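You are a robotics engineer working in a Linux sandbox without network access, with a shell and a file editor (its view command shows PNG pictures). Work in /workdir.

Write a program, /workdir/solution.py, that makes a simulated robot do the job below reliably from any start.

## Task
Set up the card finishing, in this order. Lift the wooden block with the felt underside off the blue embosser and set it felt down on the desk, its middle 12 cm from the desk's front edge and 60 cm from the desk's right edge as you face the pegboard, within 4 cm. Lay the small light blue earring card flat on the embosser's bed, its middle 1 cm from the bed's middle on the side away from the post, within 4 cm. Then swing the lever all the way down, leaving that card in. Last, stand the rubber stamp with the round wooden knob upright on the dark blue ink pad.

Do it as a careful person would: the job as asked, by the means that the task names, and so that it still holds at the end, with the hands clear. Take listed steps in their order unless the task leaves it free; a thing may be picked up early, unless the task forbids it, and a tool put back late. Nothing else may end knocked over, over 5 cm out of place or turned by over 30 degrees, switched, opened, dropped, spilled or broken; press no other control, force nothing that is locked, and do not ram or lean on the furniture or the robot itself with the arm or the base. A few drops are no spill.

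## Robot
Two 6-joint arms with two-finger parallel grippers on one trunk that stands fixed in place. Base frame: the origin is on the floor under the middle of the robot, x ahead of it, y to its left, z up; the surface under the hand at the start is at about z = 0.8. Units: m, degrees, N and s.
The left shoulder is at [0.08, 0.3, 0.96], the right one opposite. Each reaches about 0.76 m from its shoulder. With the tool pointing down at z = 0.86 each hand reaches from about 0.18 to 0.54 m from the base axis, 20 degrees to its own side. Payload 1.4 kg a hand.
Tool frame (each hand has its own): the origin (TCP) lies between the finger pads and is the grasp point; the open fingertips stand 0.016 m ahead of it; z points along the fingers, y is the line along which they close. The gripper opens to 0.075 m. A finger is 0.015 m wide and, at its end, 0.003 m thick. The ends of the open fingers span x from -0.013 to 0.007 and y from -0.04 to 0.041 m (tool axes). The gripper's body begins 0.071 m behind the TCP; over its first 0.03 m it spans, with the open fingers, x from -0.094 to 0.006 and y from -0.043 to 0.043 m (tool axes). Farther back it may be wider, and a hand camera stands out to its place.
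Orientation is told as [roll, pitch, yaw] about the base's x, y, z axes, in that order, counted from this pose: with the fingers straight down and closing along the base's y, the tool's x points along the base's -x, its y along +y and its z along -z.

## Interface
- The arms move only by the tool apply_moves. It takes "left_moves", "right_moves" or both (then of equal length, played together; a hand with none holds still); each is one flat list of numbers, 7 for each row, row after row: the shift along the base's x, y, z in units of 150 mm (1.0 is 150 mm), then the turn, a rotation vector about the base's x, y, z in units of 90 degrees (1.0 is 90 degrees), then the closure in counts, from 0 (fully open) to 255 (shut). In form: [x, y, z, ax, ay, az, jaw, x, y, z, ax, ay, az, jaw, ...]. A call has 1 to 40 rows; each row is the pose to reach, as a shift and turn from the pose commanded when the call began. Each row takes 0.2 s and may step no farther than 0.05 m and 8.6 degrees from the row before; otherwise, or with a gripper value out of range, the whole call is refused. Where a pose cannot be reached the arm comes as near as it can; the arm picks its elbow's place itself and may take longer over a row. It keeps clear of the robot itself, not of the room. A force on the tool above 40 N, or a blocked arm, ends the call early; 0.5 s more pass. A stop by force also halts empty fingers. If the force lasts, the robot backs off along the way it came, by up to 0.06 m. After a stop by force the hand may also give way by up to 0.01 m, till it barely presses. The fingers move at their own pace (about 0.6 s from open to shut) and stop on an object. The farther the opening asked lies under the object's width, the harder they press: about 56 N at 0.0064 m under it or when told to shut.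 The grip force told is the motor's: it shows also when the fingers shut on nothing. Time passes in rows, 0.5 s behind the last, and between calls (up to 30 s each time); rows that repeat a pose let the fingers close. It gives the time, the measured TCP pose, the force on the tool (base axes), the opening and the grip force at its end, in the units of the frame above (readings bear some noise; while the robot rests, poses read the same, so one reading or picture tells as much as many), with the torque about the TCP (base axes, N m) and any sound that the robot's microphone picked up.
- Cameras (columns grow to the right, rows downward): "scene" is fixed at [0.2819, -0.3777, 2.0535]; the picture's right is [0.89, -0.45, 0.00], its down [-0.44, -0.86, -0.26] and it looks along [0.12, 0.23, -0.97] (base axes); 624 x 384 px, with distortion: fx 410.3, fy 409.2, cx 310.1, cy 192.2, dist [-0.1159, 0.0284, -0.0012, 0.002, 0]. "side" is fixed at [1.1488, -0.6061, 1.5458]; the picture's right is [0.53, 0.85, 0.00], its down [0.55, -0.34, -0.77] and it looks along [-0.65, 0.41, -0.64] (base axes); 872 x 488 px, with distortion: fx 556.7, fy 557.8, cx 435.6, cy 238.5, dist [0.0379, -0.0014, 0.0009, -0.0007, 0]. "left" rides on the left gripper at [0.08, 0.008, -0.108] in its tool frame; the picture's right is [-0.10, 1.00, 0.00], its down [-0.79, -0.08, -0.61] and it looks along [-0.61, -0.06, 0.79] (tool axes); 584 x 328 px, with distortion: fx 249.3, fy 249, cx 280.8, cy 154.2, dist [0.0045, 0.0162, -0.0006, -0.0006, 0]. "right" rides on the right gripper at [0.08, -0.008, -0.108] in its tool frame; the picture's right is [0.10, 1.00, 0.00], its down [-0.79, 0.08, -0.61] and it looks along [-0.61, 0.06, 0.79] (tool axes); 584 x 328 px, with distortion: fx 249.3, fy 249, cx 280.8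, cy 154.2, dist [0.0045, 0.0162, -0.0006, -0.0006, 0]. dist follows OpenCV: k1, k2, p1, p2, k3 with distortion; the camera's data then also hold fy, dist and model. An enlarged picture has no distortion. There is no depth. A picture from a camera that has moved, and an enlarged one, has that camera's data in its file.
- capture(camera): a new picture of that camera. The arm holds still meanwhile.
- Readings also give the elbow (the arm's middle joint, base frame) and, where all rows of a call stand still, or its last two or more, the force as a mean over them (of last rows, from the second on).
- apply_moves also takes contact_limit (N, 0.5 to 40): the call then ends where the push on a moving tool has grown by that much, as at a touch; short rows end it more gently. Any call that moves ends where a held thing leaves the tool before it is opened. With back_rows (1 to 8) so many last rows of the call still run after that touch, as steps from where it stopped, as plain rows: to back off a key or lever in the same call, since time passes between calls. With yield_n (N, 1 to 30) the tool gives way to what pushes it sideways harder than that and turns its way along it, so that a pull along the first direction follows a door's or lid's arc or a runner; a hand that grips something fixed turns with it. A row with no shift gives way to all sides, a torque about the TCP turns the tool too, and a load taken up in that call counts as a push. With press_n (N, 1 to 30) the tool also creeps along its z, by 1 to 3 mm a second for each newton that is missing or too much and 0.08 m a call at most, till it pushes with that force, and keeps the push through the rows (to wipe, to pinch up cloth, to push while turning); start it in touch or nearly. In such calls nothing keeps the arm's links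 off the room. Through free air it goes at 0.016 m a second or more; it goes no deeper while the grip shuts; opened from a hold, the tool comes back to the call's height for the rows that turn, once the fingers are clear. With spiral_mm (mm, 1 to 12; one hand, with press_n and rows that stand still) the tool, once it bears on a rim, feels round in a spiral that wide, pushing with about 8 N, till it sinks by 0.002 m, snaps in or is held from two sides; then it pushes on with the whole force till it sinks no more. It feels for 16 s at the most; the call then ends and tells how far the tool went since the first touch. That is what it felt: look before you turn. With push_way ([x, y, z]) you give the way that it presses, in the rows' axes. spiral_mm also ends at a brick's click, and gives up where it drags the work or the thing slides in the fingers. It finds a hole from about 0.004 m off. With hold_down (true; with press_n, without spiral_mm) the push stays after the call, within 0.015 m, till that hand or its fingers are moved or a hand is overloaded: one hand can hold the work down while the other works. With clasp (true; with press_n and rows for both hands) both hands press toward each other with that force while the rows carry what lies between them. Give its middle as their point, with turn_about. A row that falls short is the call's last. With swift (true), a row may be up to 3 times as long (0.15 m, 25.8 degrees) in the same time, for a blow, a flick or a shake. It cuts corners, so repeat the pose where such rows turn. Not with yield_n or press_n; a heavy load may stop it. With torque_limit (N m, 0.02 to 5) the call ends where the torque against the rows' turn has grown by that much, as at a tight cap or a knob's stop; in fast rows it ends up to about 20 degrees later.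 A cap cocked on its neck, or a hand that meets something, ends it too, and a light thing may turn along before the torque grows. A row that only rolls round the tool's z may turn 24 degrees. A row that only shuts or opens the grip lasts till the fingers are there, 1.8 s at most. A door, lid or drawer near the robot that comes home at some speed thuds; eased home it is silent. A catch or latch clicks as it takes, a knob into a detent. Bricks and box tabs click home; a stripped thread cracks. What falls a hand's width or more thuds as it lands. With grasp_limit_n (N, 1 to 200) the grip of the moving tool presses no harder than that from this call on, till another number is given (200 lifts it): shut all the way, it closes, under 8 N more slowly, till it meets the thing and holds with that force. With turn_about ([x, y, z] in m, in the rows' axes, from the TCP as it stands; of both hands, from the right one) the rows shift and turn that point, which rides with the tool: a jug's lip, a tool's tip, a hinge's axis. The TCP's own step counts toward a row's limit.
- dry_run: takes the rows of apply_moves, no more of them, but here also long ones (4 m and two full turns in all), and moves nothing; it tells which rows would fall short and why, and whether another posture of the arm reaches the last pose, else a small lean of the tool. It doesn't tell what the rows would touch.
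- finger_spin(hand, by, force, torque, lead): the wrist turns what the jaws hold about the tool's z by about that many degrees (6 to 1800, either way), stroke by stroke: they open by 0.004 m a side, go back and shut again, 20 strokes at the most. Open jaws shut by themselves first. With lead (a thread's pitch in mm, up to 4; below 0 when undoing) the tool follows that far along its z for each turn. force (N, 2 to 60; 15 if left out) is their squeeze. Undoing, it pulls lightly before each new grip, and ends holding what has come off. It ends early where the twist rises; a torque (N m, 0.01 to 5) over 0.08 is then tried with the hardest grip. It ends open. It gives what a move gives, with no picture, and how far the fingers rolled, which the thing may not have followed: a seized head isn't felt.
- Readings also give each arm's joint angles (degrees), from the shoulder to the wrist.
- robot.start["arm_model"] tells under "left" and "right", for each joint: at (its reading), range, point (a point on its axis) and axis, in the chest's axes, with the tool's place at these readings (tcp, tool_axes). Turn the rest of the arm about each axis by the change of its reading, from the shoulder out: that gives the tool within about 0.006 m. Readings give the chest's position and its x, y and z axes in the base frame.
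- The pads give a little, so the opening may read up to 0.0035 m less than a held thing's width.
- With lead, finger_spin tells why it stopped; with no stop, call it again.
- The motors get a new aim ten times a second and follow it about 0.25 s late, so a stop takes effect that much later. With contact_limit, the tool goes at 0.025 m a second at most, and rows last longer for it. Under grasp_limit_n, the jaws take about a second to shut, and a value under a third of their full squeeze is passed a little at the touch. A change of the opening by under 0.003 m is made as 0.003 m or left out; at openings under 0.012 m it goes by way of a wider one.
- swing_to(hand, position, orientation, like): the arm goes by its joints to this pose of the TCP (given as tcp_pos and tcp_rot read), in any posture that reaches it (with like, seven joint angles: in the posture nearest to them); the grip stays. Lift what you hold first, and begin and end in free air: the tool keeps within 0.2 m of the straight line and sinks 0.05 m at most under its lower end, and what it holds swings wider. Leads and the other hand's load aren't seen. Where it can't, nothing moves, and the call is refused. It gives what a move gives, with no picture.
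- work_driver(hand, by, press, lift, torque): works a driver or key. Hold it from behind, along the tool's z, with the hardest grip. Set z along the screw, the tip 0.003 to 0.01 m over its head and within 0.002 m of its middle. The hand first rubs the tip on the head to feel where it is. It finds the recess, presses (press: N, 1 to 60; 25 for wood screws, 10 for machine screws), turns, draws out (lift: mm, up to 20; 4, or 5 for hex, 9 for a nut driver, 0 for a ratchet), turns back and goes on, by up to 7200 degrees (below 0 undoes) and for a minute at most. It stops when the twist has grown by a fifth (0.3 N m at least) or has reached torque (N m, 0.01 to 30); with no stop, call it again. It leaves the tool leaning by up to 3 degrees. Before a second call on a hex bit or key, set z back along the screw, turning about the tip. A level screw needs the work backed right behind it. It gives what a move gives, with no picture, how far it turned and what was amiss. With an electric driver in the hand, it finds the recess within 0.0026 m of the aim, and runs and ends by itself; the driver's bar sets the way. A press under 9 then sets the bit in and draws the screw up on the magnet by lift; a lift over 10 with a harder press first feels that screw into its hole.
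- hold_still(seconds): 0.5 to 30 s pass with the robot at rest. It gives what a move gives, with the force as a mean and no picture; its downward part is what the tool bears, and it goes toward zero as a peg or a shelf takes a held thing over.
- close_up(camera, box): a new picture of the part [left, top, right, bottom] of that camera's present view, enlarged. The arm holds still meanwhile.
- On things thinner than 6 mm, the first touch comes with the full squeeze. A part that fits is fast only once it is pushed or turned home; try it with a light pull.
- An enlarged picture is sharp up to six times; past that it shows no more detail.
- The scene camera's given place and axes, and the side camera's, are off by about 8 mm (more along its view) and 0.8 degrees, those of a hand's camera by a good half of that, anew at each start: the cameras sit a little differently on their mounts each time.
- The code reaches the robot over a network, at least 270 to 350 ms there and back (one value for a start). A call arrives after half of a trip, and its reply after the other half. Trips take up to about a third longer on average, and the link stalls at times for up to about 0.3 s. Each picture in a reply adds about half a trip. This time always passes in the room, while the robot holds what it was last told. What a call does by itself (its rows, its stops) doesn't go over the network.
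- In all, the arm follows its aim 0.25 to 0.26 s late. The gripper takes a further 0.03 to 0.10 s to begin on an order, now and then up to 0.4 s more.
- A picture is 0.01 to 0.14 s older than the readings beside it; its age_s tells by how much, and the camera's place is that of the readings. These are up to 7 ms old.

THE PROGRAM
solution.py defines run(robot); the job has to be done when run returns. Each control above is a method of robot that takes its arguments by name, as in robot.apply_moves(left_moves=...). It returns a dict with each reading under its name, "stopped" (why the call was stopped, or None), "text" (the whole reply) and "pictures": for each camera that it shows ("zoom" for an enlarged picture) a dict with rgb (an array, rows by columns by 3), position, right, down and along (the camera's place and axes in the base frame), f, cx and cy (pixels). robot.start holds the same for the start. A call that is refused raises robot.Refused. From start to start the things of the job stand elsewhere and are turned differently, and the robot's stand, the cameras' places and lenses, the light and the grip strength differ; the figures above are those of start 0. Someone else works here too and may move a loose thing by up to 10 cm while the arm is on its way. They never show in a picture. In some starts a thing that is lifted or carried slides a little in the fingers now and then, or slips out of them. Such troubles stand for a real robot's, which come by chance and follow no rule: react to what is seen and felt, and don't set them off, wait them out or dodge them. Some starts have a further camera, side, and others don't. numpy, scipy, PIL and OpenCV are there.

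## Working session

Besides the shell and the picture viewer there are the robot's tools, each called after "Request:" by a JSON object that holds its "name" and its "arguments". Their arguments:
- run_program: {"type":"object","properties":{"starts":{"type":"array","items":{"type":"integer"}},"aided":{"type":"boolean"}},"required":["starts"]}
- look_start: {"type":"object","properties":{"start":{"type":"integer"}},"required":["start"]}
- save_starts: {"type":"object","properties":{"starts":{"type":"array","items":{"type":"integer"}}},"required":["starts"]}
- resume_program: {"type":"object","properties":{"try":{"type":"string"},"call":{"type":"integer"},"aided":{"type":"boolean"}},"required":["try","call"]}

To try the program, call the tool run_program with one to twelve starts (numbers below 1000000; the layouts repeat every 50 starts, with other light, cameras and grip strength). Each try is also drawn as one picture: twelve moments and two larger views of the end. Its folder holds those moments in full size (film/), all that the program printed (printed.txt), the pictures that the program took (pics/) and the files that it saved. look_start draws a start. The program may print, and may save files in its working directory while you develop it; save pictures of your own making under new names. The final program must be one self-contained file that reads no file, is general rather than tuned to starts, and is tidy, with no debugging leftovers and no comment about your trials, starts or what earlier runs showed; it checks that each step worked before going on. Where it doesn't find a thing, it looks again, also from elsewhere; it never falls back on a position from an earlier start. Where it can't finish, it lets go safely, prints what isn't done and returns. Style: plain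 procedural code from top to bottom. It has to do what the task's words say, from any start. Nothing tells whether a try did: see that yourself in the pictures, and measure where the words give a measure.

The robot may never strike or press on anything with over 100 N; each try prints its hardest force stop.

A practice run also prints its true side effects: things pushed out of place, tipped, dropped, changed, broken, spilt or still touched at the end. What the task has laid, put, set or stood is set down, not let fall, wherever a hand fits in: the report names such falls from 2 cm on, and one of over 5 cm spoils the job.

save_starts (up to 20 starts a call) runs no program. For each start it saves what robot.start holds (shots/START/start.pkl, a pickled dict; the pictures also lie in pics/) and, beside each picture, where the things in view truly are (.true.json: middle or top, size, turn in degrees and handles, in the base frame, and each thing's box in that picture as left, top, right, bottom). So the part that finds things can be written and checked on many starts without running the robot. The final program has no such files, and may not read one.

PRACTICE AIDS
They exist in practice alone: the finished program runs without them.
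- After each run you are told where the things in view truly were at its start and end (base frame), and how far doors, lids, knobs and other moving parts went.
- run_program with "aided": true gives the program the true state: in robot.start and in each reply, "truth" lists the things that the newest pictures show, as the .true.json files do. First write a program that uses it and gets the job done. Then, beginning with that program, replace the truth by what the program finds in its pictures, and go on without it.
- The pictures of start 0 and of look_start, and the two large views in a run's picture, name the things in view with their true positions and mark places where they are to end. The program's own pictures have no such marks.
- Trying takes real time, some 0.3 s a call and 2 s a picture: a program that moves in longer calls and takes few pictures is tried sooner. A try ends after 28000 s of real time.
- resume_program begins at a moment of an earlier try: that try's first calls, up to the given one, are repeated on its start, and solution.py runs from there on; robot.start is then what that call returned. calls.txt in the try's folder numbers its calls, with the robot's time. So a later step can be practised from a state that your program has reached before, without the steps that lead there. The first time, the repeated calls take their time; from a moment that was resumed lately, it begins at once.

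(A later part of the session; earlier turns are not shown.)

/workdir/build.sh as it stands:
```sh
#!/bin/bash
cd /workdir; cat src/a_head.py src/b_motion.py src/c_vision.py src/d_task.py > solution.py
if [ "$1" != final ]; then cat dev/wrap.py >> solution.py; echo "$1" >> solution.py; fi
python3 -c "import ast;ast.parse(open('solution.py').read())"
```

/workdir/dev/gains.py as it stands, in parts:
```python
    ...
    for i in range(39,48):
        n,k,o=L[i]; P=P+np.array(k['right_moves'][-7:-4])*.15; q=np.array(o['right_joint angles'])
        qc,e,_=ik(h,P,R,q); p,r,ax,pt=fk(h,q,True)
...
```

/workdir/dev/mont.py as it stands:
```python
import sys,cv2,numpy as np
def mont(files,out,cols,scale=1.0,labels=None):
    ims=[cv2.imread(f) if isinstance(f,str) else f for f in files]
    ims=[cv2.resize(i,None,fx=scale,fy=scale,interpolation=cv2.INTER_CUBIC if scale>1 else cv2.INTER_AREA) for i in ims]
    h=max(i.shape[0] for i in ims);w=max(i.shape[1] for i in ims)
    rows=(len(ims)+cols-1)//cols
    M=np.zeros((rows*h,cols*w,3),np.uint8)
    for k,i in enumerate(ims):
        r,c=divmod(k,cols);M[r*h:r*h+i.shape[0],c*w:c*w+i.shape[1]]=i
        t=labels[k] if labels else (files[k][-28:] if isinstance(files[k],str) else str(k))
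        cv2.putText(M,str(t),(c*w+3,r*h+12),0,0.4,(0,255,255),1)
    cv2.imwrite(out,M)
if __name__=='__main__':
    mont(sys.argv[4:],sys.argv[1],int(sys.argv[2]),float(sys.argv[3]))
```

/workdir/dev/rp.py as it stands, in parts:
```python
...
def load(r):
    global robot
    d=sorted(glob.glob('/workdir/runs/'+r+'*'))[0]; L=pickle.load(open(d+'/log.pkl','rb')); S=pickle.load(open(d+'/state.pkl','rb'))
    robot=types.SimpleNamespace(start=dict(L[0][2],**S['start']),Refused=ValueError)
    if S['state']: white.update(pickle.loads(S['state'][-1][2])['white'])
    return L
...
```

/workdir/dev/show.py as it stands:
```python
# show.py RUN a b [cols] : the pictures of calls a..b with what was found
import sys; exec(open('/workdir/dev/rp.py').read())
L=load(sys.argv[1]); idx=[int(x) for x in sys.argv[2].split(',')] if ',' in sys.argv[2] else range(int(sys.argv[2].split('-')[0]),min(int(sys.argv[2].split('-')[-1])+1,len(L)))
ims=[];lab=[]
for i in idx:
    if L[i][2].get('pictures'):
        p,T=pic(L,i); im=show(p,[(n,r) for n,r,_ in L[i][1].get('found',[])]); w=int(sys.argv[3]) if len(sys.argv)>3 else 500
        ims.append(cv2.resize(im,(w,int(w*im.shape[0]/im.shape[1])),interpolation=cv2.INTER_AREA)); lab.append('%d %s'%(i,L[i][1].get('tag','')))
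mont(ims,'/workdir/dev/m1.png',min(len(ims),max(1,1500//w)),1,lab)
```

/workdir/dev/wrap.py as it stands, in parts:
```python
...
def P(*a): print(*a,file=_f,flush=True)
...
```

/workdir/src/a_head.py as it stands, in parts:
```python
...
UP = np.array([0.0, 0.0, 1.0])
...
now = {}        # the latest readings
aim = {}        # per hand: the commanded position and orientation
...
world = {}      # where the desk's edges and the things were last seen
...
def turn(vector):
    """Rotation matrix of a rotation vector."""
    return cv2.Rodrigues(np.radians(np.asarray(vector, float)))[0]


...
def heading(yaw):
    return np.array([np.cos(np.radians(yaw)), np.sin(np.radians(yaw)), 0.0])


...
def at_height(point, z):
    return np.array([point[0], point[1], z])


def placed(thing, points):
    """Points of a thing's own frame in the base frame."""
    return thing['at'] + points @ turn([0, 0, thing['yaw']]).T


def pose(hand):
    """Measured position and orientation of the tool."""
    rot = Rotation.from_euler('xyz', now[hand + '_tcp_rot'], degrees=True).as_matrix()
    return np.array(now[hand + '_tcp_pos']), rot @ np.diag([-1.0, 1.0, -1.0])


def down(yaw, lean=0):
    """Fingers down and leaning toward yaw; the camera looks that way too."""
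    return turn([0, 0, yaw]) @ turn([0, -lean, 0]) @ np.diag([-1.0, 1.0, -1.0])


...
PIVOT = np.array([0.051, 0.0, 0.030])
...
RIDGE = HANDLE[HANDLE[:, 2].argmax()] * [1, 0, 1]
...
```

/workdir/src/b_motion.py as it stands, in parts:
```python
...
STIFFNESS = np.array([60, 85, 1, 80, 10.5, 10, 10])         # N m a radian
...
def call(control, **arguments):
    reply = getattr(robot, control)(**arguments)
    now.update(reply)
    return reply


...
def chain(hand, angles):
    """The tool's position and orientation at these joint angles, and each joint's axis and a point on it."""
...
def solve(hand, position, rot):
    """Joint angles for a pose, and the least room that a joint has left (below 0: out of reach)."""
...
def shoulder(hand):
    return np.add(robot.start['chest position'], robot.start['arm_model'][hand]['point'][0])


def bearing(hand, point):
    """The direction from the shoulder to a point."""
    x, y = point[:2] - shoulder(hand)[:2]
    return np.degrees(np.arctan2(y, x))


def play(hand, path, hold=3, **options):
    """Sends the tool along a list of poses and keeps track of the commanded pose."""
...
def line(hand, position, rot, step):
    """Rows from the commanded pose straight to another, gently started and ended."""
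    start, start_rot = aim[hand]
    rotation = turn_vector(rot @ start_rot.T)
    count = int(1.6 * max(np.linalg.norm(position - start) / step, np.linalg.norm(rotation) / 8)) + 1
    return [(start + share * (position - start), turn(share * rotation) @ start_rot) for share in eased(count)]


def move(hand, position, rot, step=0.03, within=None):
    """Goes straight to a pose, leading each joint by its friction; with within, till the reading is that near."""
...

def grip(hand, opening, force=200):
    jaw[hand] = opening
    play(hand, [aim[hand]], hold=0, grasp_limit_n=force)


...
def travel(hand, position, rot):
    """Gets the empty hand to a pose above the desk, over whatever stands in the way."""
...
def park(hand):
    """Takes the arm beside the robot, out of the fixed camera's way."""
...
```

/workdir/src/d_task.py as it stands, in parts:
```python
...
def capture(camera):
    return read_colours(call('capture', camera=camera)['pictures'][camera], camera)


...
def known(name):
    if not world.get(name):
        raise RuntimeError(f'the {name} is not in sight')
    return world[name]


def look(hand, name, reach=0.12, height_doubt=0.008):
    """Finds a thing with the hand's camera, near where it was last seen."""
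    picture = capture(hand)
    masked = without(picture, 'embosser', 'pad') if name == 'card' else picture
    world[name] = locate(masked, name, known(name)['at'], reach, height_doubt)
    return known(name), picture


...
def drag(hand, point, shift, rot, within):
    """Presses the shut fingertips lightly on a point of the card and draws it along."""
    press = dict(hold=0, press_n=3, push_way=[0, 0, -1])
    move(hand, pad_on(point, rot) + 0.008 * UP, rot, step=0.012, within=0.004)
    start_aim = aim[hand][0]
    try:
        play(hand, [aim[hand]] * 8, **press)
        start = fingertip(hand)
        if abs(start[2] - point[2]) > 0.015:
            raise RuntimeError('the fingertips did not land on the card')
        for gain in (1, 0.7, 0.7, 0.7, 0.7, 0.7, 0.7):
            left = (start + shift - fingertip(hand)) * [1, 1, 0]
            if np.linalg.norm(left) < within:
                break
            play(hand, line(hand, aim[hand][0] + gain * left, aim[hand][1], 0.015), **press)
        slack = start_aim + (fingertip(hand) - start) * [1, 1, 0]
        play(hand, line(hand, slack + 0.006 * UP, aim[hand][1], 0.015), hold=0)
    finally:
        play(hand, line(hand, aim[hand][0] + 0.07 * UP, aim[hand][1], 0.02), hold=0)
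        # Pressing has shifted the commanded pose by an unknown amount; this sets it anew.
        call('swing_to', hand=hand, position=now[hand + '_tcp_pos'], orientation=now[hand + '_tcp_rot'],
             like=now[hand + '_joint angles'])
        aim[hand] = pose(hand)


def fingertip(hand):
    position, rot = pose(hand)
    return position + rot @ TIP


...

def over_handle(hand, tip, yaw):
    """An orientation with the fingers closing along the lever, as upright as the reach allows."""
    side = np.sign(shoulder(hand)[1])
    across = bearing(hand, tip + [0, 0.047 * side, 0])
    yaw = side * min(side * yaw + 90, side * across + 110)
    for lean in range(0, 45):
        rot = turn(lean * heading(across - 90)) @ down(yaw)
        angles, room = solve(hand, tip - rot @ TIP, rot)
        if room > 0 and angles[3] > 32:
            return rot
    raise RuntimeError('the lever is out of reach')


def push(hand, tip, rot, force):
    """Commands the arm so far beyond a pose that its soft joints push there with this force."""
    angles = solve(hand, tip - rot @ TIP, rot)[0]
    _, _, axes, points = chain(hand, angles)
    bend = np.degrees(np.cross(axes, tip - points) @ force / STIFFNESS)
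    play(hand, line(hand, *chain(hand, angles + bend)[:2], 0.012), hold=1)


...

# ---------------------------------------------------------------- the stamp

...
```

```bash
cd /workdir; cat runs/017_start1/log.txt
```

```text
== swing_lever #0 t=290
 #1 grip 0.005 -> 0.006 0.1 
 #4 travel right [499 8 1002] err [-0 -1 5] q [ 30  47   0  35  80  90 109]
 #5 right sees embosser [512 14 803] y3 tilt -2 -4 a0.81 v0.94 err [-3 14 3] yaw 3
 #6 move [498 11 975] err [0 -0 -1] 0 * 
 #7 right sees embosser [512 11 804] y3 tilt -0 -4 a0.89 v0.73 err [-3 11 4] yaw 3
 #8 move [497 8 968] err [-1 -0 -0] 0 * 
 #9 right sees embosser [513 9 805] y3 tilt -0 -3 a0.85 v0.69 err [-2 9 5] yaw 3
 #10 move [499 7 952] err [-0 1 3] 0  
  #12 push 4 tip [500 10 938] off [-1 0 -1] true -0.0 [566 0] F [0 0 3] dq [0 1 1 2 1] g 6.3 1
  #13 push 6 tip [499 10 937] off [-1 1 -1] true -0.0 [566 0] F [-3 -2  4] dq [0 1 3 2 1] g 6.5 2
  #14 push 8 tip [498 10 937] off [-0 0 -1] true -0.0 [566 0] F [3 1 8] dq [0 2 3 3 1] g 6.5 2
  #15 push 10 tip [498 10 936] off [-0 0 -1] true -0.0 [566 0] F [-4 -3  6] dq [0 3 2 5 2] g 6.5 2
  #16 push 12 tip [497 10 935] off [0 0 -1] true -0.0 [566 0] F [ 4  2 13] dq [0 4 4 5 2] g 6.7 4
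  #18 push 14 tip [497 10 935] off [0 1 -1] true -0.0 [566 0] F [ 3  0 14] dq [0 5 3 6 3] g 6.7 4
  #19 push 16 tip [491 9 936] off [-5 -0 -0] true 0.8 [566 0] F [ 2  1 16] dq [0 5 5 6 4] g 5.5 1
  #20 push 18 tip [488 9 933] off [-5 0 -0] true 2.3 [566 0] F [-1 -2 15] dq [0 6 4 7 4] g 5.5 1
  #21 push 20 tip [480 8 927] off [-10 -1 -4] true 7.0 [566 0] F [-1 -1 17] dq [0 7 5 6 5] g 5.3 2
  #22 push 20 tip [477 8 925] off [-5 -0 -0] true 8.7 [566 0] F [-3 -3 16] dq [0 6 5 5 5] g 5.3 1
  #24 push 22 tip [466 6 914] off [-13 -2 -9] true 16.0 [566 0] F [-4 -2 18] dq [0 7 4 5 6] g 5.3 0
  #25 push 22 tip [464 7 911] off [-5 -1 -0] true 17.4 [566 0] F [-4 -4 18] dq [0 7 5 2 6] g 5.0 0
  #26 push 24 tip [458 6 902] off [-9 -2 -6] true 21.7 [566 0] F [-3 -2 19] dq [0 7 4 2 7] g 5.0 0
  #27 push 24 tip [452 6 894] off [-9 -2 -6] true 26.3 [566 0] F [ 0  1 22] dq [0 7 4 1 7] g 5.0 0
  #28 push 24 tip [453 7 893] off [-3 -0 1] true 27.2 [566 0] F [-4 -2 22] dq [ 0  7  5 -1  7] g 5.0 0
  #30 push 26 tip [449 6 887] off [-7 -1 -5] true 30.2 [566 0] F [-2  1 23] dq [-1  8  5 -1  8] g 5.0 0
  #31 push 26 tip [447 6 883] off [-5 -1 -2] true 31.8 [566 0] F [-4  0 22] dq [-1  8  5 -2  8] g 4.7 0
  #32 push 28 tip [443 6 873] off [-9 -1 -9] true 36.9 [566 0] F [-1  1 24] dq [-1  8  5 -3  9] g 4.7 0
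  #33 push 28 tip [440 5 866] off [-7 -1 -5] true 40.2 [566 0] F [-3  1 25] dq [-1  8  5 -3  9] g 4.7 0
  #34 push 28 tip [439 5 862] off [-7 -1 -3] true 42.1 [566 0] F [-2  1 25] dq [-1  8  5 -4  9] g 4.5 0
  #36 push 30 tip [437 5 856] off [-8 -1 -5] true 45.0 [566 0] F [-3  2 27] dq [-1  9  5 -4 10] g 4.5 0
  #37 push 30 tip [436 5 853] off [-7 -1 -2] true 45.0 [566 0] F [-3  1 28] dq [-1  9  5 -4 10] g 4.5 0
  #38 push 32 tip [436 5 851] off [-8 -2 -4] true 45.0 [566 0] F [-3  2 30] dq [-1 10  5 -4 11] g 4.5 0
  #39 push 34 tip [436 4 850] off [-8 -2 -4] true 45.0 [566 0] F [-7  0 30] dq [-1 10  5 -4 11] g 4.5 0
  #40 push 36 tip [435 1 846] off [-9 -5 -8] true -0.0 [568 0] F [0 0 0] dq [-1 11  4 -4 11] g 5.3 0
  #42 push 38 tip [435 -2 843] off [-9 -8 -12] true -0.0 [568 0] F [1 1 1] dq [-1 11  4 -3 12] g 5.3 0
  #44 push 35 tip [435 -0 846] off [-8 -6 -8] true -0.0 [568 0] F [-2 -2 -1] dq [-1 11  4 -4 11] g 5.3 0
  #45 push 32 tip [438 6 855] off [-6 -0 0] true -0.0 [568 0] F [-4 -2  0] dq [-1 10  5 -4 11] g 5.3 0
  #46 push 29 tip [438 12 862] off [-5 5 7] true -0.0 [568 0] F [-3 -2 -1] dq [-1  9  6 -4 11] g 5.3 0
  #47 push 26 tip [445 19 882] off [0 13 21] true -0.0 [568 0] F [-4 -4 -1] dq [-1  8  9 -5 11] g 5.3 0
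  #48 push 23 tip [448 26 909] off [-2 20 29] true -0.0 [568 0] F [-6 -4 -2] dq [-1  4 15 -8 11] g 5.3 0
  #49 push 20 tip [447 28 916] off [-14 21 15] true -0.0 [568 0] F [9 5 2] dq [-1  2 14 -5 10] g 5.3 0
  #50 push 17 tip [450 33 927] off [-14 25 21] true -0.0 [568 0] F [-2 -2 -2] dq [-1  1 16 -6 10] g 5.3 0
  #51 push 14 tip [455 39 943] off [-15 31 31] true -0.0 [568 0] F [-2  0 -1] dq [-1  1 15 -5 10] g 5.3 0
  #52 push 11 tip [458 40 951] off [-20 32 30] true -0.0 [568 0] F [-3 -2 -2] dq [-2  0 14 -5  9] g 5.3 0
  #53 push 8 tip [464 46 959] off [-19 37 33] true -0.0 [568 0] F [-3 -2 -2] dq [-2 -2 16 -6  9] g 5.3 0
  #54 push 5 tip [475 53 983] off [-14 44 52] true -0.0 [568 0] F [-3 -2 -2] dq [-2 -2 18 -6  9] g 5.3 0
  #55 push 2 tip [492 59 1007] off [-9 49 68] true -0.0 [568 0] F [-1  0  0] dq [-2 -5 22 -8  9] g 5.3 0
  #56 push -1 tip [499 63 1023] off [-3 53 84] true -0.0 [568 0] F [-1  0  1] dq [ -2  -7  26 -10   9] g 5.3 0
  #57 push -4 tip [500 65 1027] off [-2 55 87] true -0.0 [568 0] F [-1  0  1] dq [ -2  -9  28 -12   8] g 5.3 0
teps,globals(),{'ARGS':ARGS})
                    ~~~~^^^^^^^^^^^^^^^^^^^^^^^^^^^^^^^
  File "<string>", line 1, in <module>
  File "solution.py", line 1055, in g
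    r=f(*a,**k)
  File "solution.py", line 953, in swing_lever
    rise(hand, pose(hand)[0][2] + 0.05)
    ~~~~^^^^^^^^^^^^^^^^^^^^^^^^^^^^^^^
  File "solution.py", line 295, in rise
    move(hand, back, rot, step=0.02)
    ~~~~^^^^^^^^^^^^^^^^^^^^^^^^^^^^
  File "solution.py", line 1055, in g
    r=f(*a,**k)
  File "solution.py", line 211, in move
    raise RuntimeError('a pose is out of reach')
RuntimeError: a pose is out of reach

END t=375 card[505 1 812] y169 t0 block[403 -239 817] y-91 t0 pad[371 124 807] y-175 t0 stamp[538 290 839] y129 t0 embosser[517 0 821] y-90 t0
```

```bash
cd /workdir; cat > /tmp/a.py <<'E'
exec(open('/workdir/dev/rp.py').read())
L=load('017')
for i in (38,39,40,42,44):
    o=L[i][2]; t=o['text']; print(i,np.round(L[i][1].get('right_moves'),2).tolist(),o['clock'],t[:900].replace('\n',' | '));print()
E
python3 /tmp/a.py; python3 dev/show.py 017 11,17,23,29,35,41
```

```text
38 [-0.01, -0.03, -0.04, -0.01, 0.0, -0.0, 238.0, -0.01, -0.03, -0.04, -0.01, 0.0, -0.0, 238.0] 346.3 clock: 346.3 | left_tcp_pos: [0.1127, 0.5957, 0.9996] | left_tcp_rot: [-0.1, -9.9, 80.1] | left_contact_force: [0.3, -0.7, -0.3] | left_moment: [0.02, 0.03, -0.01] | left_finger_gap: 0.075 | left_gripper_force: 0.1 | left_joint angles: [-80.0, 6.8, 0.0, 92.1, 71.3, 90.0, 0.1] | left_elbow: [0.0689, 0.35, 1.2221] | right_tcp_pos: [0.4365, 0.0046, 0.8666] | right_tcp_rot: [-1.8, 0.2, -75.8] | right_contact_force: [-2.7, 2.0, 29.6] | right_moment: [-0.11, 0.04, -0.05] | right_finger_gap: 0.0045 | right_gripper_force: 0.0 | right_joint angles: [33.8, 50.3, 0.0, 58.5, 72.8, 89.2, 109.6] | right_elbow: [0.245, -0.176, 1.1291] | right joints allow a turn about the tool's z of: [0.0, -70.0] | chest position: [-0.0003, -0.0, 0.96] | chest axes: [[1.0, 0.0, 0.0005], [0.0, 1.0, 0.0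], [-0.0005, 0.0, 1.0]]

39 [-0.01, -0.03, -0.04, -0.01, 0.0, -0.0, 238.0, -0.01, -0.03, -0.04, -0.01, 0.0, -0.0, 238.0] 347.5 clock: 347.5 | left_tcp_pos: [0.1127, 0.5957, 0.9996] | left_tcp_rot: [-0.1, -9.9, 80.1] | left_contact_force: [0.5, -0.3, -1.0] | left_moment: [0.0, 0.04, 0.02] | left_finger_gap: 0.075 | left_gripper_force: 0.0 | left_joint angles: [-80.0, 6.8, 0.0, 92.1, 71.3, 90.0, 0.1] | left_elbow: [0.0689, 0.35, 1.2221] | right_tcp_pos: [0.4364, 0.0045, 0.8661] | right_tcp_rot: [-1.8, 0.2, -75.8] | right_contact_force: [-7.2, -0.3, 30.2] | right_moment: [-0.03, 0.01, -0.03] | right_finger_gap: 0.0045 | right_gripper_force: 0.0 | right_joint angles: [33.8, 50.3, 0.0, 58.5, 72.8, 89.2, 109.6] | right_elbow: [0.2461, -0.1761, 1.1281] | right joints allow a turn about the tool's z of: [0.0, -70.0] | chest position: [-0.0003, -0.0, 0.96] | chest axes: [[1.0, 0.0, 0.0006], [0.0, 1.0, 0.0], [-0.0006, 0.0, 1.0]]

40 [-0.01, -0.03, -0.04, -0.01, 0.0, 0.0, 238.0, -0.01, -0.03, -0.04, -0.01, 0.0, 0.0, 238.0] 349.4 clock: 349.4 | left_tcp_pos: [0.1124, 0.5957, 0.9996] | left_tcp_rot: [-0.1, -9.9, 80.2] | left_contact_force: [0.0, 0.0, -0.4] | left_moment: [0.0, 0.01, 0.02] | left_finger_gap: 0.075 | left_gripper_force: 0.0 | left_joint angles: [-80.0, 6.8, 0.0, 92.1, 71.3, 90.0, 0.1] | left_elbow: [0.0689, 0.35, 1.2221] | right_tcp_pos: [0.4354, 0.0014, 0.8624] | right_tcp_rot: [-2.1, -0.3, -75.8] | right_contact_force: [0.5, 0.1, 0.5] | right_moment: [0.05, 0.01, 0.0] | right_finger_gap: 0.0053 | right_gripper_force: 0.1 | right_joint angles: [33.7, 50.2, 0.0, 59.6, 72.4, 89.6, 109.5] | right_elbow: [0.2449, -0.176, 1.1291] | right joints allow a turn about the tool's z of: [0.0, -50.0] | chest position: [0.0002, -0.0, 0.96] | chest axes: [[1.0, 0.0, 0.0], [0.0, 1.0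, 0.0], [0.0, 0.0, 1.0]]

42 [-0.01, -0.03, -0.04, -0.01, 0.0, 0.0, 238.0, -0.01, -0.03, -0.04, -0.01, 0.0, 0.0, 238.0] 351.2 clock: 351.2 | left_tcp_pos: [0.1124, 0.5958, 0.9996] | left_tcp_rot: [-0.1, -9.9, 80.2] | left_contact_force: [0.0, -0.8, -0.1] | left_moment: [0.02, 0.0, 0.03] | left_finger_gap: 0.075 | left_gripper_force: 0.2 | left_joint angles: [-80.0, 6.8, 0.0, 92.1, 71.3, 90.0, 0.1] | left_elbow: [0.0689, 0.35, 1.2221] | right_tcp_pos: [0.4351, -0.0012, 0.8587] | right_tcp_rot: [-2.3, -0.7, -75.9] | right_contact_force: [1.1, 1.2, 0.7] | right_moment: [0.07, 0.05, -0.01] | right_finger_gap: 0.0053 | right_gripper_force: 0.1 | right_joint angles: [33.6, 50.2, 0.0, 60.3, 71.9, 89.9, 109.4] | right_elbow: [0.246, -0.1771, 1.129] | right joints allow a turn about the tool's z of: [0.0, -60.0] | chest position: [0.0002, -0.0, 0.96] | chest axes: [[1.0, 0.0, 0.0], [0.0, 1.0, 0.0], [0.0, 0.0, 1.0]]

44 [0.01, 0.02, 0.03, 0.01, -0.0, -0.0, 238.0, 0.02, 0.04, 0.06, 0.02, -0.01, -0.0, 238.0, 0.02, 0.04, 0.06, 0.02, -0.01, -0.0, 238.0] 353.2 clock: 353.2 | left_tcp_pos: [0.1124, 0.5958, 0.9996] | left_tcp_rot: [-0.1, -9.9, 80.2] | left_contact_force: [0.2, -0.4, -0.3] | left_moment: [0.0, 0.0, 0.02] | left_finger_gap: 0.075 | left_gripper_force: 0.0 | left_joint angles: [-80.0, 6.8, 0.0, 92.1, 71.3, 90.0, 0.1] | left_elbow: [0.0689, 0.35, 1.2221] | right_tcp_pos: [0.4356, 0.0003, 0.862] | right_tcp_rot: [-2.1, -0.6, -75.8] | right_contact_force: [-2.0, -1.9, -1.3] | right_moment: [-0.02, -0.03, 0.04] | right_finger_gap: 0.0053 | right_gripper_force: 0.1 | right_joint angles: [33.6, 50.2, 0.0, 59.5, 72.4, 89.8, 109.5] | right_elbow: [0.246, -0.1759, 1.1291] | right joints allow a turn about the tool's z of: [0.0, -50.0] | chest position: [0.0002, -0.0, 0.96] | chest axes: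 [[1.0, 0.0, 0.0], [0.0, 1.0, 0.0], [0.0, 0.0, 1.0]]
```

View /workdir/dev/m1.png

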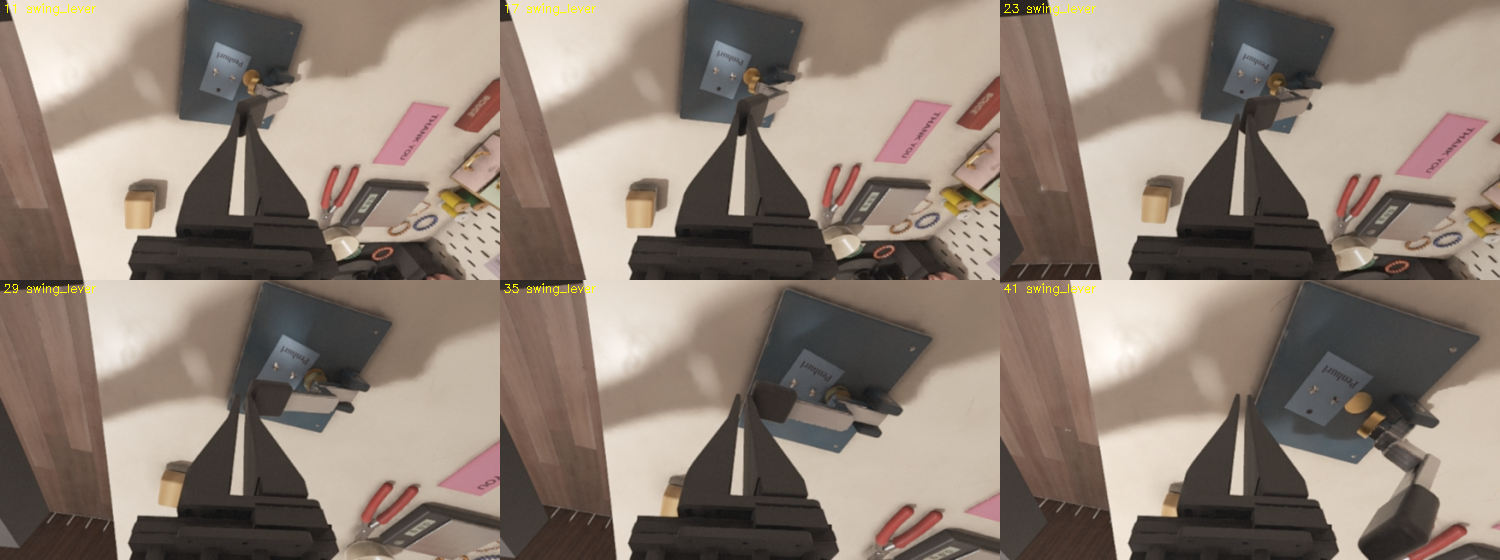

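```bash
cd /workdir; cat > dev/x1.py <<'E'
def lever_x(gap=0.03, inset=0.007, slants=(8,-4), fmax=22, side_lean=0):
    ridge = placed(known('embosser'), RIDGE)
    hand = 'left' if ridge[1] > 0.02 else 'right'
    park('right' if hand == 'left' else 'left')
    grip(hand, gap)
    side=np.sign(shoulder(hand)[1])
    global TIP
    T0=TIP.copy(); TIP=T0+[0,-side*gap/2,0]
    rot = over_handle(hand, ridge + 0.05 * UP, world['embosser']['yaw']); P(rot@(TIP-T0))
    travel(hand, ridge + 0.05 * UP - rot @ TIP, rot)
    spot=RIDGE+[0.0026,0,-0.0012]+inset*np.array([np.cos(np.radians(49)),0,-np.sin(np.radians(49))])
    for height in (0.02, 0.012, -0.002):
        embosser, _ = look(hand, 'embosser', 0.12 if height > 0.015 else 0.02)
        ridge = placed(embosser, spot)
        rot = over_handle(hand, ridge + 0.02 * UP, embosser['yaw'])
        move(hand, ridge + height * UP - rot @ TIP, rot, step=0.008, within=0.002 if height > 0 else None)
    capture(hand)
    pivot, axis = placed(embosser, PIVOT), heading(embosser['yaw'] - 90)
    arm = fingertip(hand) - pivot
    force, angle, stalls = 4, 0, 0
    def push_on(force, angle):
        tip = pivot + turn(np.clip(angle, 0, 50) * axis) @ arm
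        slant = np.interp(angle, (0, 45), slants)
        push(hand, tip, over_handle(hand, tip + 0.02 * UP, embosser['yaw']), -force * turn(-slant * axis) @ UP)
        offset = fingertip(hand) - pivot
        angle = np.degrees(np.arctan2(np.cross(arm, offset) @ axis, arm @ offset))
        P('      est %.1f dr %.1f'%(angle,1e3*(np.linalg.norm(offset)-np.linalg.norm(arm))))
        return angle, np.linalg.norm(offset - turn(angle * axis) @ arm)
    for i in range(45):
        before, (angle, astray) = angle, push_on(force, angle)
        if i % 4 == 3: capture(hand)
        if astray > 0.018 or angle > 50 or force > fmax: break
        force += 2 if angle - before < 2.5 else 0
    capture(hand)
    while force > -2:
        force -= 4
        angle, _ = push_on(force, angle)
    TIP=T0
E
./build.sh "$(cat dev/x1.py)
RESUME=('016_start1',11,'lever_x()')"
```

```text
(no output)
```

Request:
{"name": "resume_program", "arguments": {"try": "016_start1", "call": 129, "aided": true}}

```text
start 1: the program ran to its end; ended at 338 s after 29 calls; force stops 0; side effects: none; picture: runs/018_start1/film.png
truly, at the start (base frame, m): felt wiping block middle [0.495, -0.045, 0.829], turned -90.0 degrees; desk front top [0.43, -0.05, 0.8], turned -90.0 degrees; earring card middle [0.378, -0.147, 0.8], turned 137.0 degrees; embosser bed top [0.51, 0.0, 0.812], turned -90.0 degrees; embosser lever middle [0.534, 0.0, 0.88], turned to -0.0 degrees (shut 0.0, open 45.0); rubber stamp middle [0.538, 0.29, 0.839], turned 129.0 degrees; ink pad middle [0.371, 0.124, 0.807], turned -175.0 degrees; blue jar lid middle [0.615, 0.315, 0.867], turned -90.0 degrees; blue bead jar middle [0.615, 0.315, 0.835], turned -90.0 degrees; red jar lid middle [0.615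, 0.24, 0.867], turned -90.0 degrees; red bead jar middle [0.615, 0.24, 0.835], turned -90.0 degrees; white jar lid middle [0.615, 0.39, 0.867], turned -90.0 degrees; white bead jar middle [0.615, 0.39, 0.835], turned -90.0 degrees; bangle middle [0.62, 0.48, 0.803], turned -90.0 degrees; index card middle [0.615, -0.52, 0.801], turned -90.0 degrees; card embosser middle [0.515, 0.0, 0.821], turned -90.0 degrees
truly, at the end (base frame, m): felt wiping block middle [0.403, -0.239, 0.817], turned -91.0 degrees; desk front top [0.43, -0.05, 0.8], turned -90.0 degrees; earring card middle [0.499, 0.001, 0.812], turned 169.0 degrees; embosser bed top [0.51, 0.0, 0.812], turned -90.0 degrees; embosser lever middle [0.534, 0.0, 0.88], turned to -0.0 degrees (shut 0.0, open 45.0); rubber stamp middle [0.538, 0.29, 0.839], turned 129.0 degrees; ink pad middle [0.371, 0.124, 0.807], turned -175.0 degrees; card embosser middle [0.515, 0.0, 0.821], turned -90.0 degrees; red jar lid middle [0.615, 0.24, 0.867], turned -90.0 degrees; red bead jar middle [0.615, 0.24, 0.835], turned -90.0 degrees; blue jar lid middle [0.615, 0.315, 0.867], turned -90.0 degrees; pliers middle [0.758, -0.222, 0.808], turned -82.0 degrees; blue bead jar middle [0.615, 0.315, 0.835], turned -90.0 degrees; resin pendant middle [0.73, 0.24, 0.803], turned 0.0 degrees; index card middle [0.845, -0.06, 0.801], turned -90.0 degrees; spray bottle trigger middle [0.803, 0.235, 1.025], turned to -0.0 degrees (shut 0.0, open 20.0)
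truly, parts that move: embosser lever turns from 0 (shut) to 45 (open) degrees: -0 at the start, -0 to -0 on the way, -0 at the end; spray bottle trigger turns from 0 (shut) to 20 (open) degrees: -0 at the start, -0 to -0 on the way, -0 at the end
```

```bash
cd /workdir; cat runs/018_start1/log.txt
```

```text
 #1 grip 0.030 -> 0.03 0.1 
[0.0144 0.0026 0.0034]
 #4 travel right [486 6 999] err [-2 1 4] q [ 31  47   0  36  83  90 110]
 #5 right sees embosser [511 11 804] y4 tilt -1 -4 a0.85 v0.95 err [-4 11 4] yaw 4
 #8 move [490 6 966] err [0 -0 0] 0 * 
 #9 right sees embosser [512 11 805] y3 tilt -0 -4 a0.79 v0.81 err [-3 11 5] yaw 3
 #10 move [491 6 959] err [-1 0 1] 0 * 
 #11 right sees embosser [511 12 804] y3 tilt -1 -4 a0.80 v0.80 err [-4 12 4] yaw 3
 #12 move [490 8 945] err [2 1 3] 0  
  #14 push 4 tip [509 12 933] off [-1 -1 -2] true -0.0 [566 0] F [-2 -3  2] dq [0 1 1 3 0] g 30.0 1
      est 0.8 dr -1.3
  #15 push 6 tip [511 13 928] off [3 0 -6] true -0.0 [566 0] F [4 2 4] dq [0 1 2 4 0] g 30.2 1
      est 0.9 dr -6.4
  #16 push 8 tip [511 13 927] off [4 -0 -7] true -0.0 [566 0] F [-2 -3  2] dq [0 2 2 5 1] g 30.5 2
      est 1.0 dr -8.2
  #17 push 10 tip [513 12 925] off [6 -1 -9] true -0.0 [566 0] F [3 0 6] dq [0 2 3 7 0] g 30.5 2
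      est 0.8 dr -10.6
  #19 push 12 tip [515 10 922] off [7 -2 -12] true -0.0 [566 0] F [ 1 -1  5] dq [1 3 3 8 0] g 30.5 2
      est 0.7 dr -14.1
  #20 push 14 tip [515 10 921] off [7 -2 -14] true -0.0 [566 0] F [ 9  3 11] dq [ 1  3  3 10  1] g 30.5 3
      est 0.8 dr -15.3
  #21 push 16 tip [516 10 919] off [8 -2 -15] true -0.0 [566 0] F [ 2 -2  9] dq [ 1  4  3 11  1] g 30.5 3
      est 1.1 dr -17.0
  #22 push 18 tip [517 10 917] off [9 -2 -16] true -0.0 [566 0] F [ 9  2 13] dq [ 1  4  5 12  1] g 30.7 4
      est 1.1 dr -18.7
  #25 push 14 tip [517 10 918] off [10 -2 -15] true -0.0 [566 0] F [ 6  1 10] dq [ 1  3  3 10  0] g 30.5 2
      est 0.6 dr -18.0
  #26 push 10 tip [518 10 919] off [10 -3 -15] true -0.0 [566 0] F [-2 -2  2] dq [1 2 2 8 0] g 30.5 3
      est -0.2 dr -17.7
  #27 push 6 tip [517 9 922] off [8 -4 -13] true -0.0 [566 0] F [0 0 2] dq [ 0  0  2  4 -1] g 30.2 2
      est -0.6 dr -15.1
  #28 push 2 tip [515 8 928] off [5 -5 -7] true -0.0 [566 0] F [-6 -5 -3] dq [ 0 -1  2  1 -1] g 30.0 1
      est -0.6 dr -8.7
  #29 push -2 tip [516 13 938] off [6 0 3] true -0.0 [566 0] F [-4 -3 -3] dq [ 0 -1  1 -1 -1] g 30.0 0
      est -3.6 dr -0.1
END t=338 card[499 1 812] y169 t0 block[403 -239 817] y-91 t0 pad[371 124 807] y-175 t0 stamp[538 290 839] y129 t0 embosser[515 0 821] y-90 t0
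```

```bash
cd /workdir; cat > /tmp/a.py <<'E'
exec(open('/workdir/dev/rp.py').read())
L=load('015'); hand='right'
def oh(tip,cant,yaw):
    for lean in range(-5,45):
        rot=turn([0,-lean,0])@turn([cant,0,0])@down(yaw)
        q,room=solve(hand,tip-rot@TIP,rot)
        if room>0 and q[3]>30:
            _,_,ax,pt=chain(hand,q); arm=np.cross(ax,tip-pt)@-UP
            return '%2d j5 %4.0f j6 %4.0f q7 %3.0f'%(lean,arm[4]*1e3,arm[5]*1e3,q[6])
    return '-'*25
for ex,ey in((.565,0),(.565,-.05),(.515,0),(.515,-.05),(.465,0),(.465,-.05)):
  for a in (0,20,45):
    tip=np.array([ex,ey,.8])+PIVOT+turn([0,-a,0])@(RIDGE-PIVOT)+.008*UP
    print(ex,ey,a,' | '.join(oh(tip,c,y) for c,y in ((-12,-70),(0,-78),(12,-82),(20,-86),(30,-90))))
E
python3 /tmp/a.py
```

```text
0.565 0 0 32 j5   96 j6  -46 q7 105 | 23 j5  101 j6    4 q7 107 | 16 j5   96 j6   51 q7 107 | 11 j5   88 j6   81 q7 109 |  6 j5   78 j6  112 q7 112
0.565 0 20 23 j5   64 j6  -33 q7 107 | 13 j5   64 j6   20 q7 108 |  5 j5   55 j6   68 q7 108 |  0 j5   48 j6   96 q7 110 | -4 j5   45 j6  124 q7 113
0.565 0 45 13 j5   28 j6  -14 q7 107 |  3 j5   25 j6   37 q7 108 | -5 j5   17 j6   81 q7 108 | -5 j5   31 j6  101 q7 111 | -5 j5   44 j6  124 q7 114
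0.565 -0.05 0 25 j5   78 j6  -29 q7  99 | 17 j5   78 j6   20 q7 102 | 11 j5   71 j6   65 q7 102 |  7 j5   62 j6   92 q7 104 |  3 j5   52 j6  121 q7 106
0.565 -0.05 20 16 j5   43 j6  -16 q7 101 |  8 j5   42 j6   32 q7 103 |  1 j5   31 j6   76 q7 102 | -4 j5   20 j6  103 q7 104 | -5 j5   25 j6  128 q7 107
0.565 -0.05 45  6 j5    4 j6   -0 q7 101 | -2 j5    1 j6   45 q7 103 | -5 j5    8 j6   83 q7 103 | -5 j5   18 j6  104 q7 105 | -5 j5   27 j6  127 q7 107
0.515 0 0 23 j5   62 j6  -34 q7 108 | 13 j5   64 j6   19 q7 109 |  5 j5   57 j6   67 q7 109 | -1 j5   46 j6   96 q7 111 | -5 j5   43 j6  124 q7 114
0.515 0 20 14 j5   30 j6  -17 q7 109 |  4 j5   30 j6   34 q7 110 | -5 j5   19 j6   81 q7 110 | -5 j5   33 j6  101 q7 112 | -5 j5   47 j6  123 q7 115
0.515 0 45  4 j5   -6 j6    3 q7 108 | -5 j5   -4 j6   49 q7 110 | -5 j5   22 j6   81 q7 111 | -5 j5   36 j6  100 q7 114 | -5 j5   51 j6  122 q7 117
0.515 -0.05 0 16 j5   43 j6  -17 q7 102 |  8 j5   43 j6   31 q7 104 |  1 j5   32 j6   76 q7 103 | -4 j5   22 j6  103 q7 105 | -5 j5   26 j6  128 q7 107
0.515 -0.05 20  8 j5   11 j6   -4 q7 103 | -1 j5    7 j6   44 q7 104 | -5 j5   10 j6   82 q7 104 | -5 j5   20 j6  103 q7 106 | -5 j5   30 j6  127 q7 108
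0.515 -0.05 45 -1 j5  -24 j6   12 q7 102 | -5 j5   -9 j6   49 q7 105 | -5 j5   12 j6   82 q7 105 | -5 j5   23 j6  103 q7 107 | -5 j5   32 j6  127 q7 109
0.465 0 0 16 j5   36 j6  -22 q7 111 |  5 j5   35 j6   32 q7 111 | -5 j5   21 j6   81 q7 111 | -5 j5   35 j6  100 q7 113 | -5 j5   50 j6  122 q7 116
0.465 0 20  8 j5    8 j6   -5 q7 111 | -4 j5    2 j6   48 q7 112 | -5 j5   24 j6   80 q7 113 | -5 j5   40 j6   99 q7 115 | 21 j5  144 j6   76 q7 118
0.465 0 45 -3 j5  -30 j6   17 q7 110 | -5 j5   -1 j6   49 q7 113 | -5 j5   27 j6   79 q7 114 | -5 j5   43 j6   98 q7 117 | 32 j5  180 j6   52 q7 118
0.465 -0.05 0 10 j5   18 j6   -8 q7 104 |  1 j5   16 j6   41 q7 105 | -5 j5   11 j6   82 q7 105 | -5 j5   22 j6  103 q7 107 | -5 j5   32 j6  127 q7 109
0.465 -0.05 20  2 j5  -12 j6    7 q7 104 | -5 j5   -7 j6   49 q7 106 | -5 j5   14 j6   82 q7 106 | -5 j5   26 j6  102 q7 109 | -5 j5   36 j6  126 q7 111
0.465 -0.05 45 -5 j5  -38 j6   19 q7 104 | -5 j5   -6 j6   50 q7 108 | -5 j5   17 j6   82 q7 108 | -5 j5   29 j6  102 q7 110 | -5 j5   39 j6  125 q7 112
```

```bash
cd /workdir; python3 - <<'E'
s=open('src/d_task.py').read()
a=s.index('def over_handle('); b=s.index('# ---------------------------------------------------------------- the stamp')
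new='''def over_handle(hand, tip, yaw, angle):
    """The orientation for pushing on the lever at this angle: the fingers close along it.

    The hand leans as little as it can across the handle's ridge; while the
    load is still light, it gains reach by leaning along the ridge instead.
    """
    side = np.sign(shoulder(hand)[1])
    cant = np.interp(angle, (0, 30), (18, -3))
    roll = min(90, side * (bearing(hand, tip + [0, 0.047 * side, 0]) - yaw) + 108 + 0.35 * cant)
    for lean in range(0, 45):
        rot = turn([0, 0, yaw]) @ turn([0, -lean, 0]) @ turn([-side * cant, 0, 0]) @ down(side * roll)
        angles, room = solve(hand, tip + 0.008 * UP - rot @ TIP, rot)
        if room > 0 and angles[3] > 30:
            return rot
    raise RuntimeError('the lever is out of reach')


def push(hand, tip, rot, force):
    """Commands the arm so far beyond a pose that its soft joints push there with this force."""
    angles = solve(hand, tip - rot @ TIP, rot)[0]
    _, _, axes, points = chain(hand, angles)
    bend = np.degrees(np.cross(axes, tip - points) @ force / STIFFNESS)
    play(hand, line(hand, *chain(hand, angles + bend)[:2], 0.012), hold=1)


def press_lever(hand, embosser):
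    """Pushes harder and harder till the lever stands at its stop, then lets it come back gently.

    Gives the angle reached, and how far the fingertips have slid outward on the handle.
    """
    pivot, axis = placed(embosser, PIVOT), heading(embosser['yaw'] - 90)
    arm = fingertip(hand) - pivot

    def push_on(force, angle):
        tip = pivot + turn(np.clip(angle, 0, 48) * axis) @ arm
        push(hand, tip, over_handle(hand, tip, embosser['yaw'], angle), -force * turn(SLANT * axis) @ UP)
        offset = fingertip(hand) + SAG * force * UP - pivot
        offset -= (offset - arm) @ axis * axis
        return (np.degrees(np.arctan2(np.cross(arm, offset) @ axis, arm @ offset)),
                np.linalg.norm(offset) - np.linalg.norm(arm))

    force, angle, harder, reached = 4, 0, False, 0
    while force <= 40:
        before, (angle, slid) = angle, push_on(force, angle)
        P('      est %.1f slid %.1f'%(angle,slid*1e3))
        if abs(slid) > 0.012 or angle > 54 or (force > 12 and now[hand + '_contact_force'][2] < 0.25 * force):
            aim[hand] = pose(hand) if now[hand + '_contact_force'][2] < 0.25 * force else aim[hand]
            break
        reached = angle
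        if harder and angle > 42 and angle - before < 1:
            break
        harder = angle - before < 2.5
        force += 2 * harder
    if np.linalg.norm(aim[hand][0] - pose(hand)[0]) > 0.001:
        for force in np.arange(min(force, 40) - 4, -4, -4):
            angle, _ = push_on(force, angle)
    return reached, slid


SLANT, SAG = 3, 0.00022


def swing_lever():
    """Two fingertips astride the handle's ridge push nearly straight down, so the embosser can't slide."""
    hand = 'left' if known('embosser')['at'][1] > 0.025 else 'right'
    park('right' if hand == 'left' else 'left')
    grip(hand, 0.0065)
    inward = 0
    for _ in range(1):
        ridge = placed(world['embosser'], RIDGE)
        rot = over_handle(hand, ridge + 0.04 * UP, world['embosser']['yaw'], 0)
        travel(hand, ridge + 0.04 * UP - rot @ TIP, rot)
        for height in (0.02, 0.012, -0.004):
            embosser, _ = look(hand, 'embosser', 0.12 if height > 0.015 else 0.02)
            ridge = placed(embosser, RIDGE + [inward, 0, 0])
            rot = over_handle(hand, ridge + max(height, 0.012) * UP, embosser['yaw'], 0)
            move(hand, ridge + height * UP - rot @ TIP, rot, step=0.008, within=0.002 if height > 0 else None)
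        capture(hand)
        reached, slid = press_lever(hand, embosser)
        tip = at_height(fingertip(hand), ridge[2] + 0.025)
        rot = over_handle(hand, tip, embosser['yaw'], 0)
        play(hand, line(hand, aim[hand][0] + tip - rot @ TIP - pose(hand)[0], rot, 0.015))
        reset_aim(hand)
        P('REACHED',reached,slid)


'''
s=s[:a]+new+s[b:]
s=s.replace('''        # Pressing has shifted the commanded pose by an unknown amount; this sets it anew.
        call('swing_to', hand=hand, position=now[hand + '_tcp_pos'], orientation=now[hand + '_tcp_rot'],
             like=now[hand + '_joint angles'])
        aim[hand] = pose(hand)
''','''        reset_aim(hand)
''')
open('src/d_task.py','w').write(s)
s=open('src/b_motion.py').read()
s=s.replace('''def grip(hand,''','''def reset_aim(hand):
    """Pressing can shift the commanded pose by an unknown amount; in free air this sets it anew."""
    call('swing_to', hand=hand, position=now[hand + '_tcp_pos'], orientation=now[hand + '_tcp_rot'],
         like=now[hand + '_joint angles'])
    aim[hand] = pose(hand)


def grip(hand,''')
open('src/b_motion.py','w').write(s)
E
cat > dev/lev.sh <<'E'
#!/bin/bash
for d in /workdir/runs/$1*; do echo "##### $d"; sed -n '/== swing_lever/,$p' $d/log.txt | awk '/ push /{printf "%s",$0; next} /est /{print $0; next} {print}' | sed -e 's/  */ /g' -e 's/ #/\n#/g' | grep -v '^$' | sed -e 's/tip \[[^]]*\] //' | awk '/push/ && !/est/ {next} {print}'; done
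E
chmod +x dev/lev.sh; ./build.sh "ONLY='begin();move_block();swing_lever()'"
```

```text
(no output)
```

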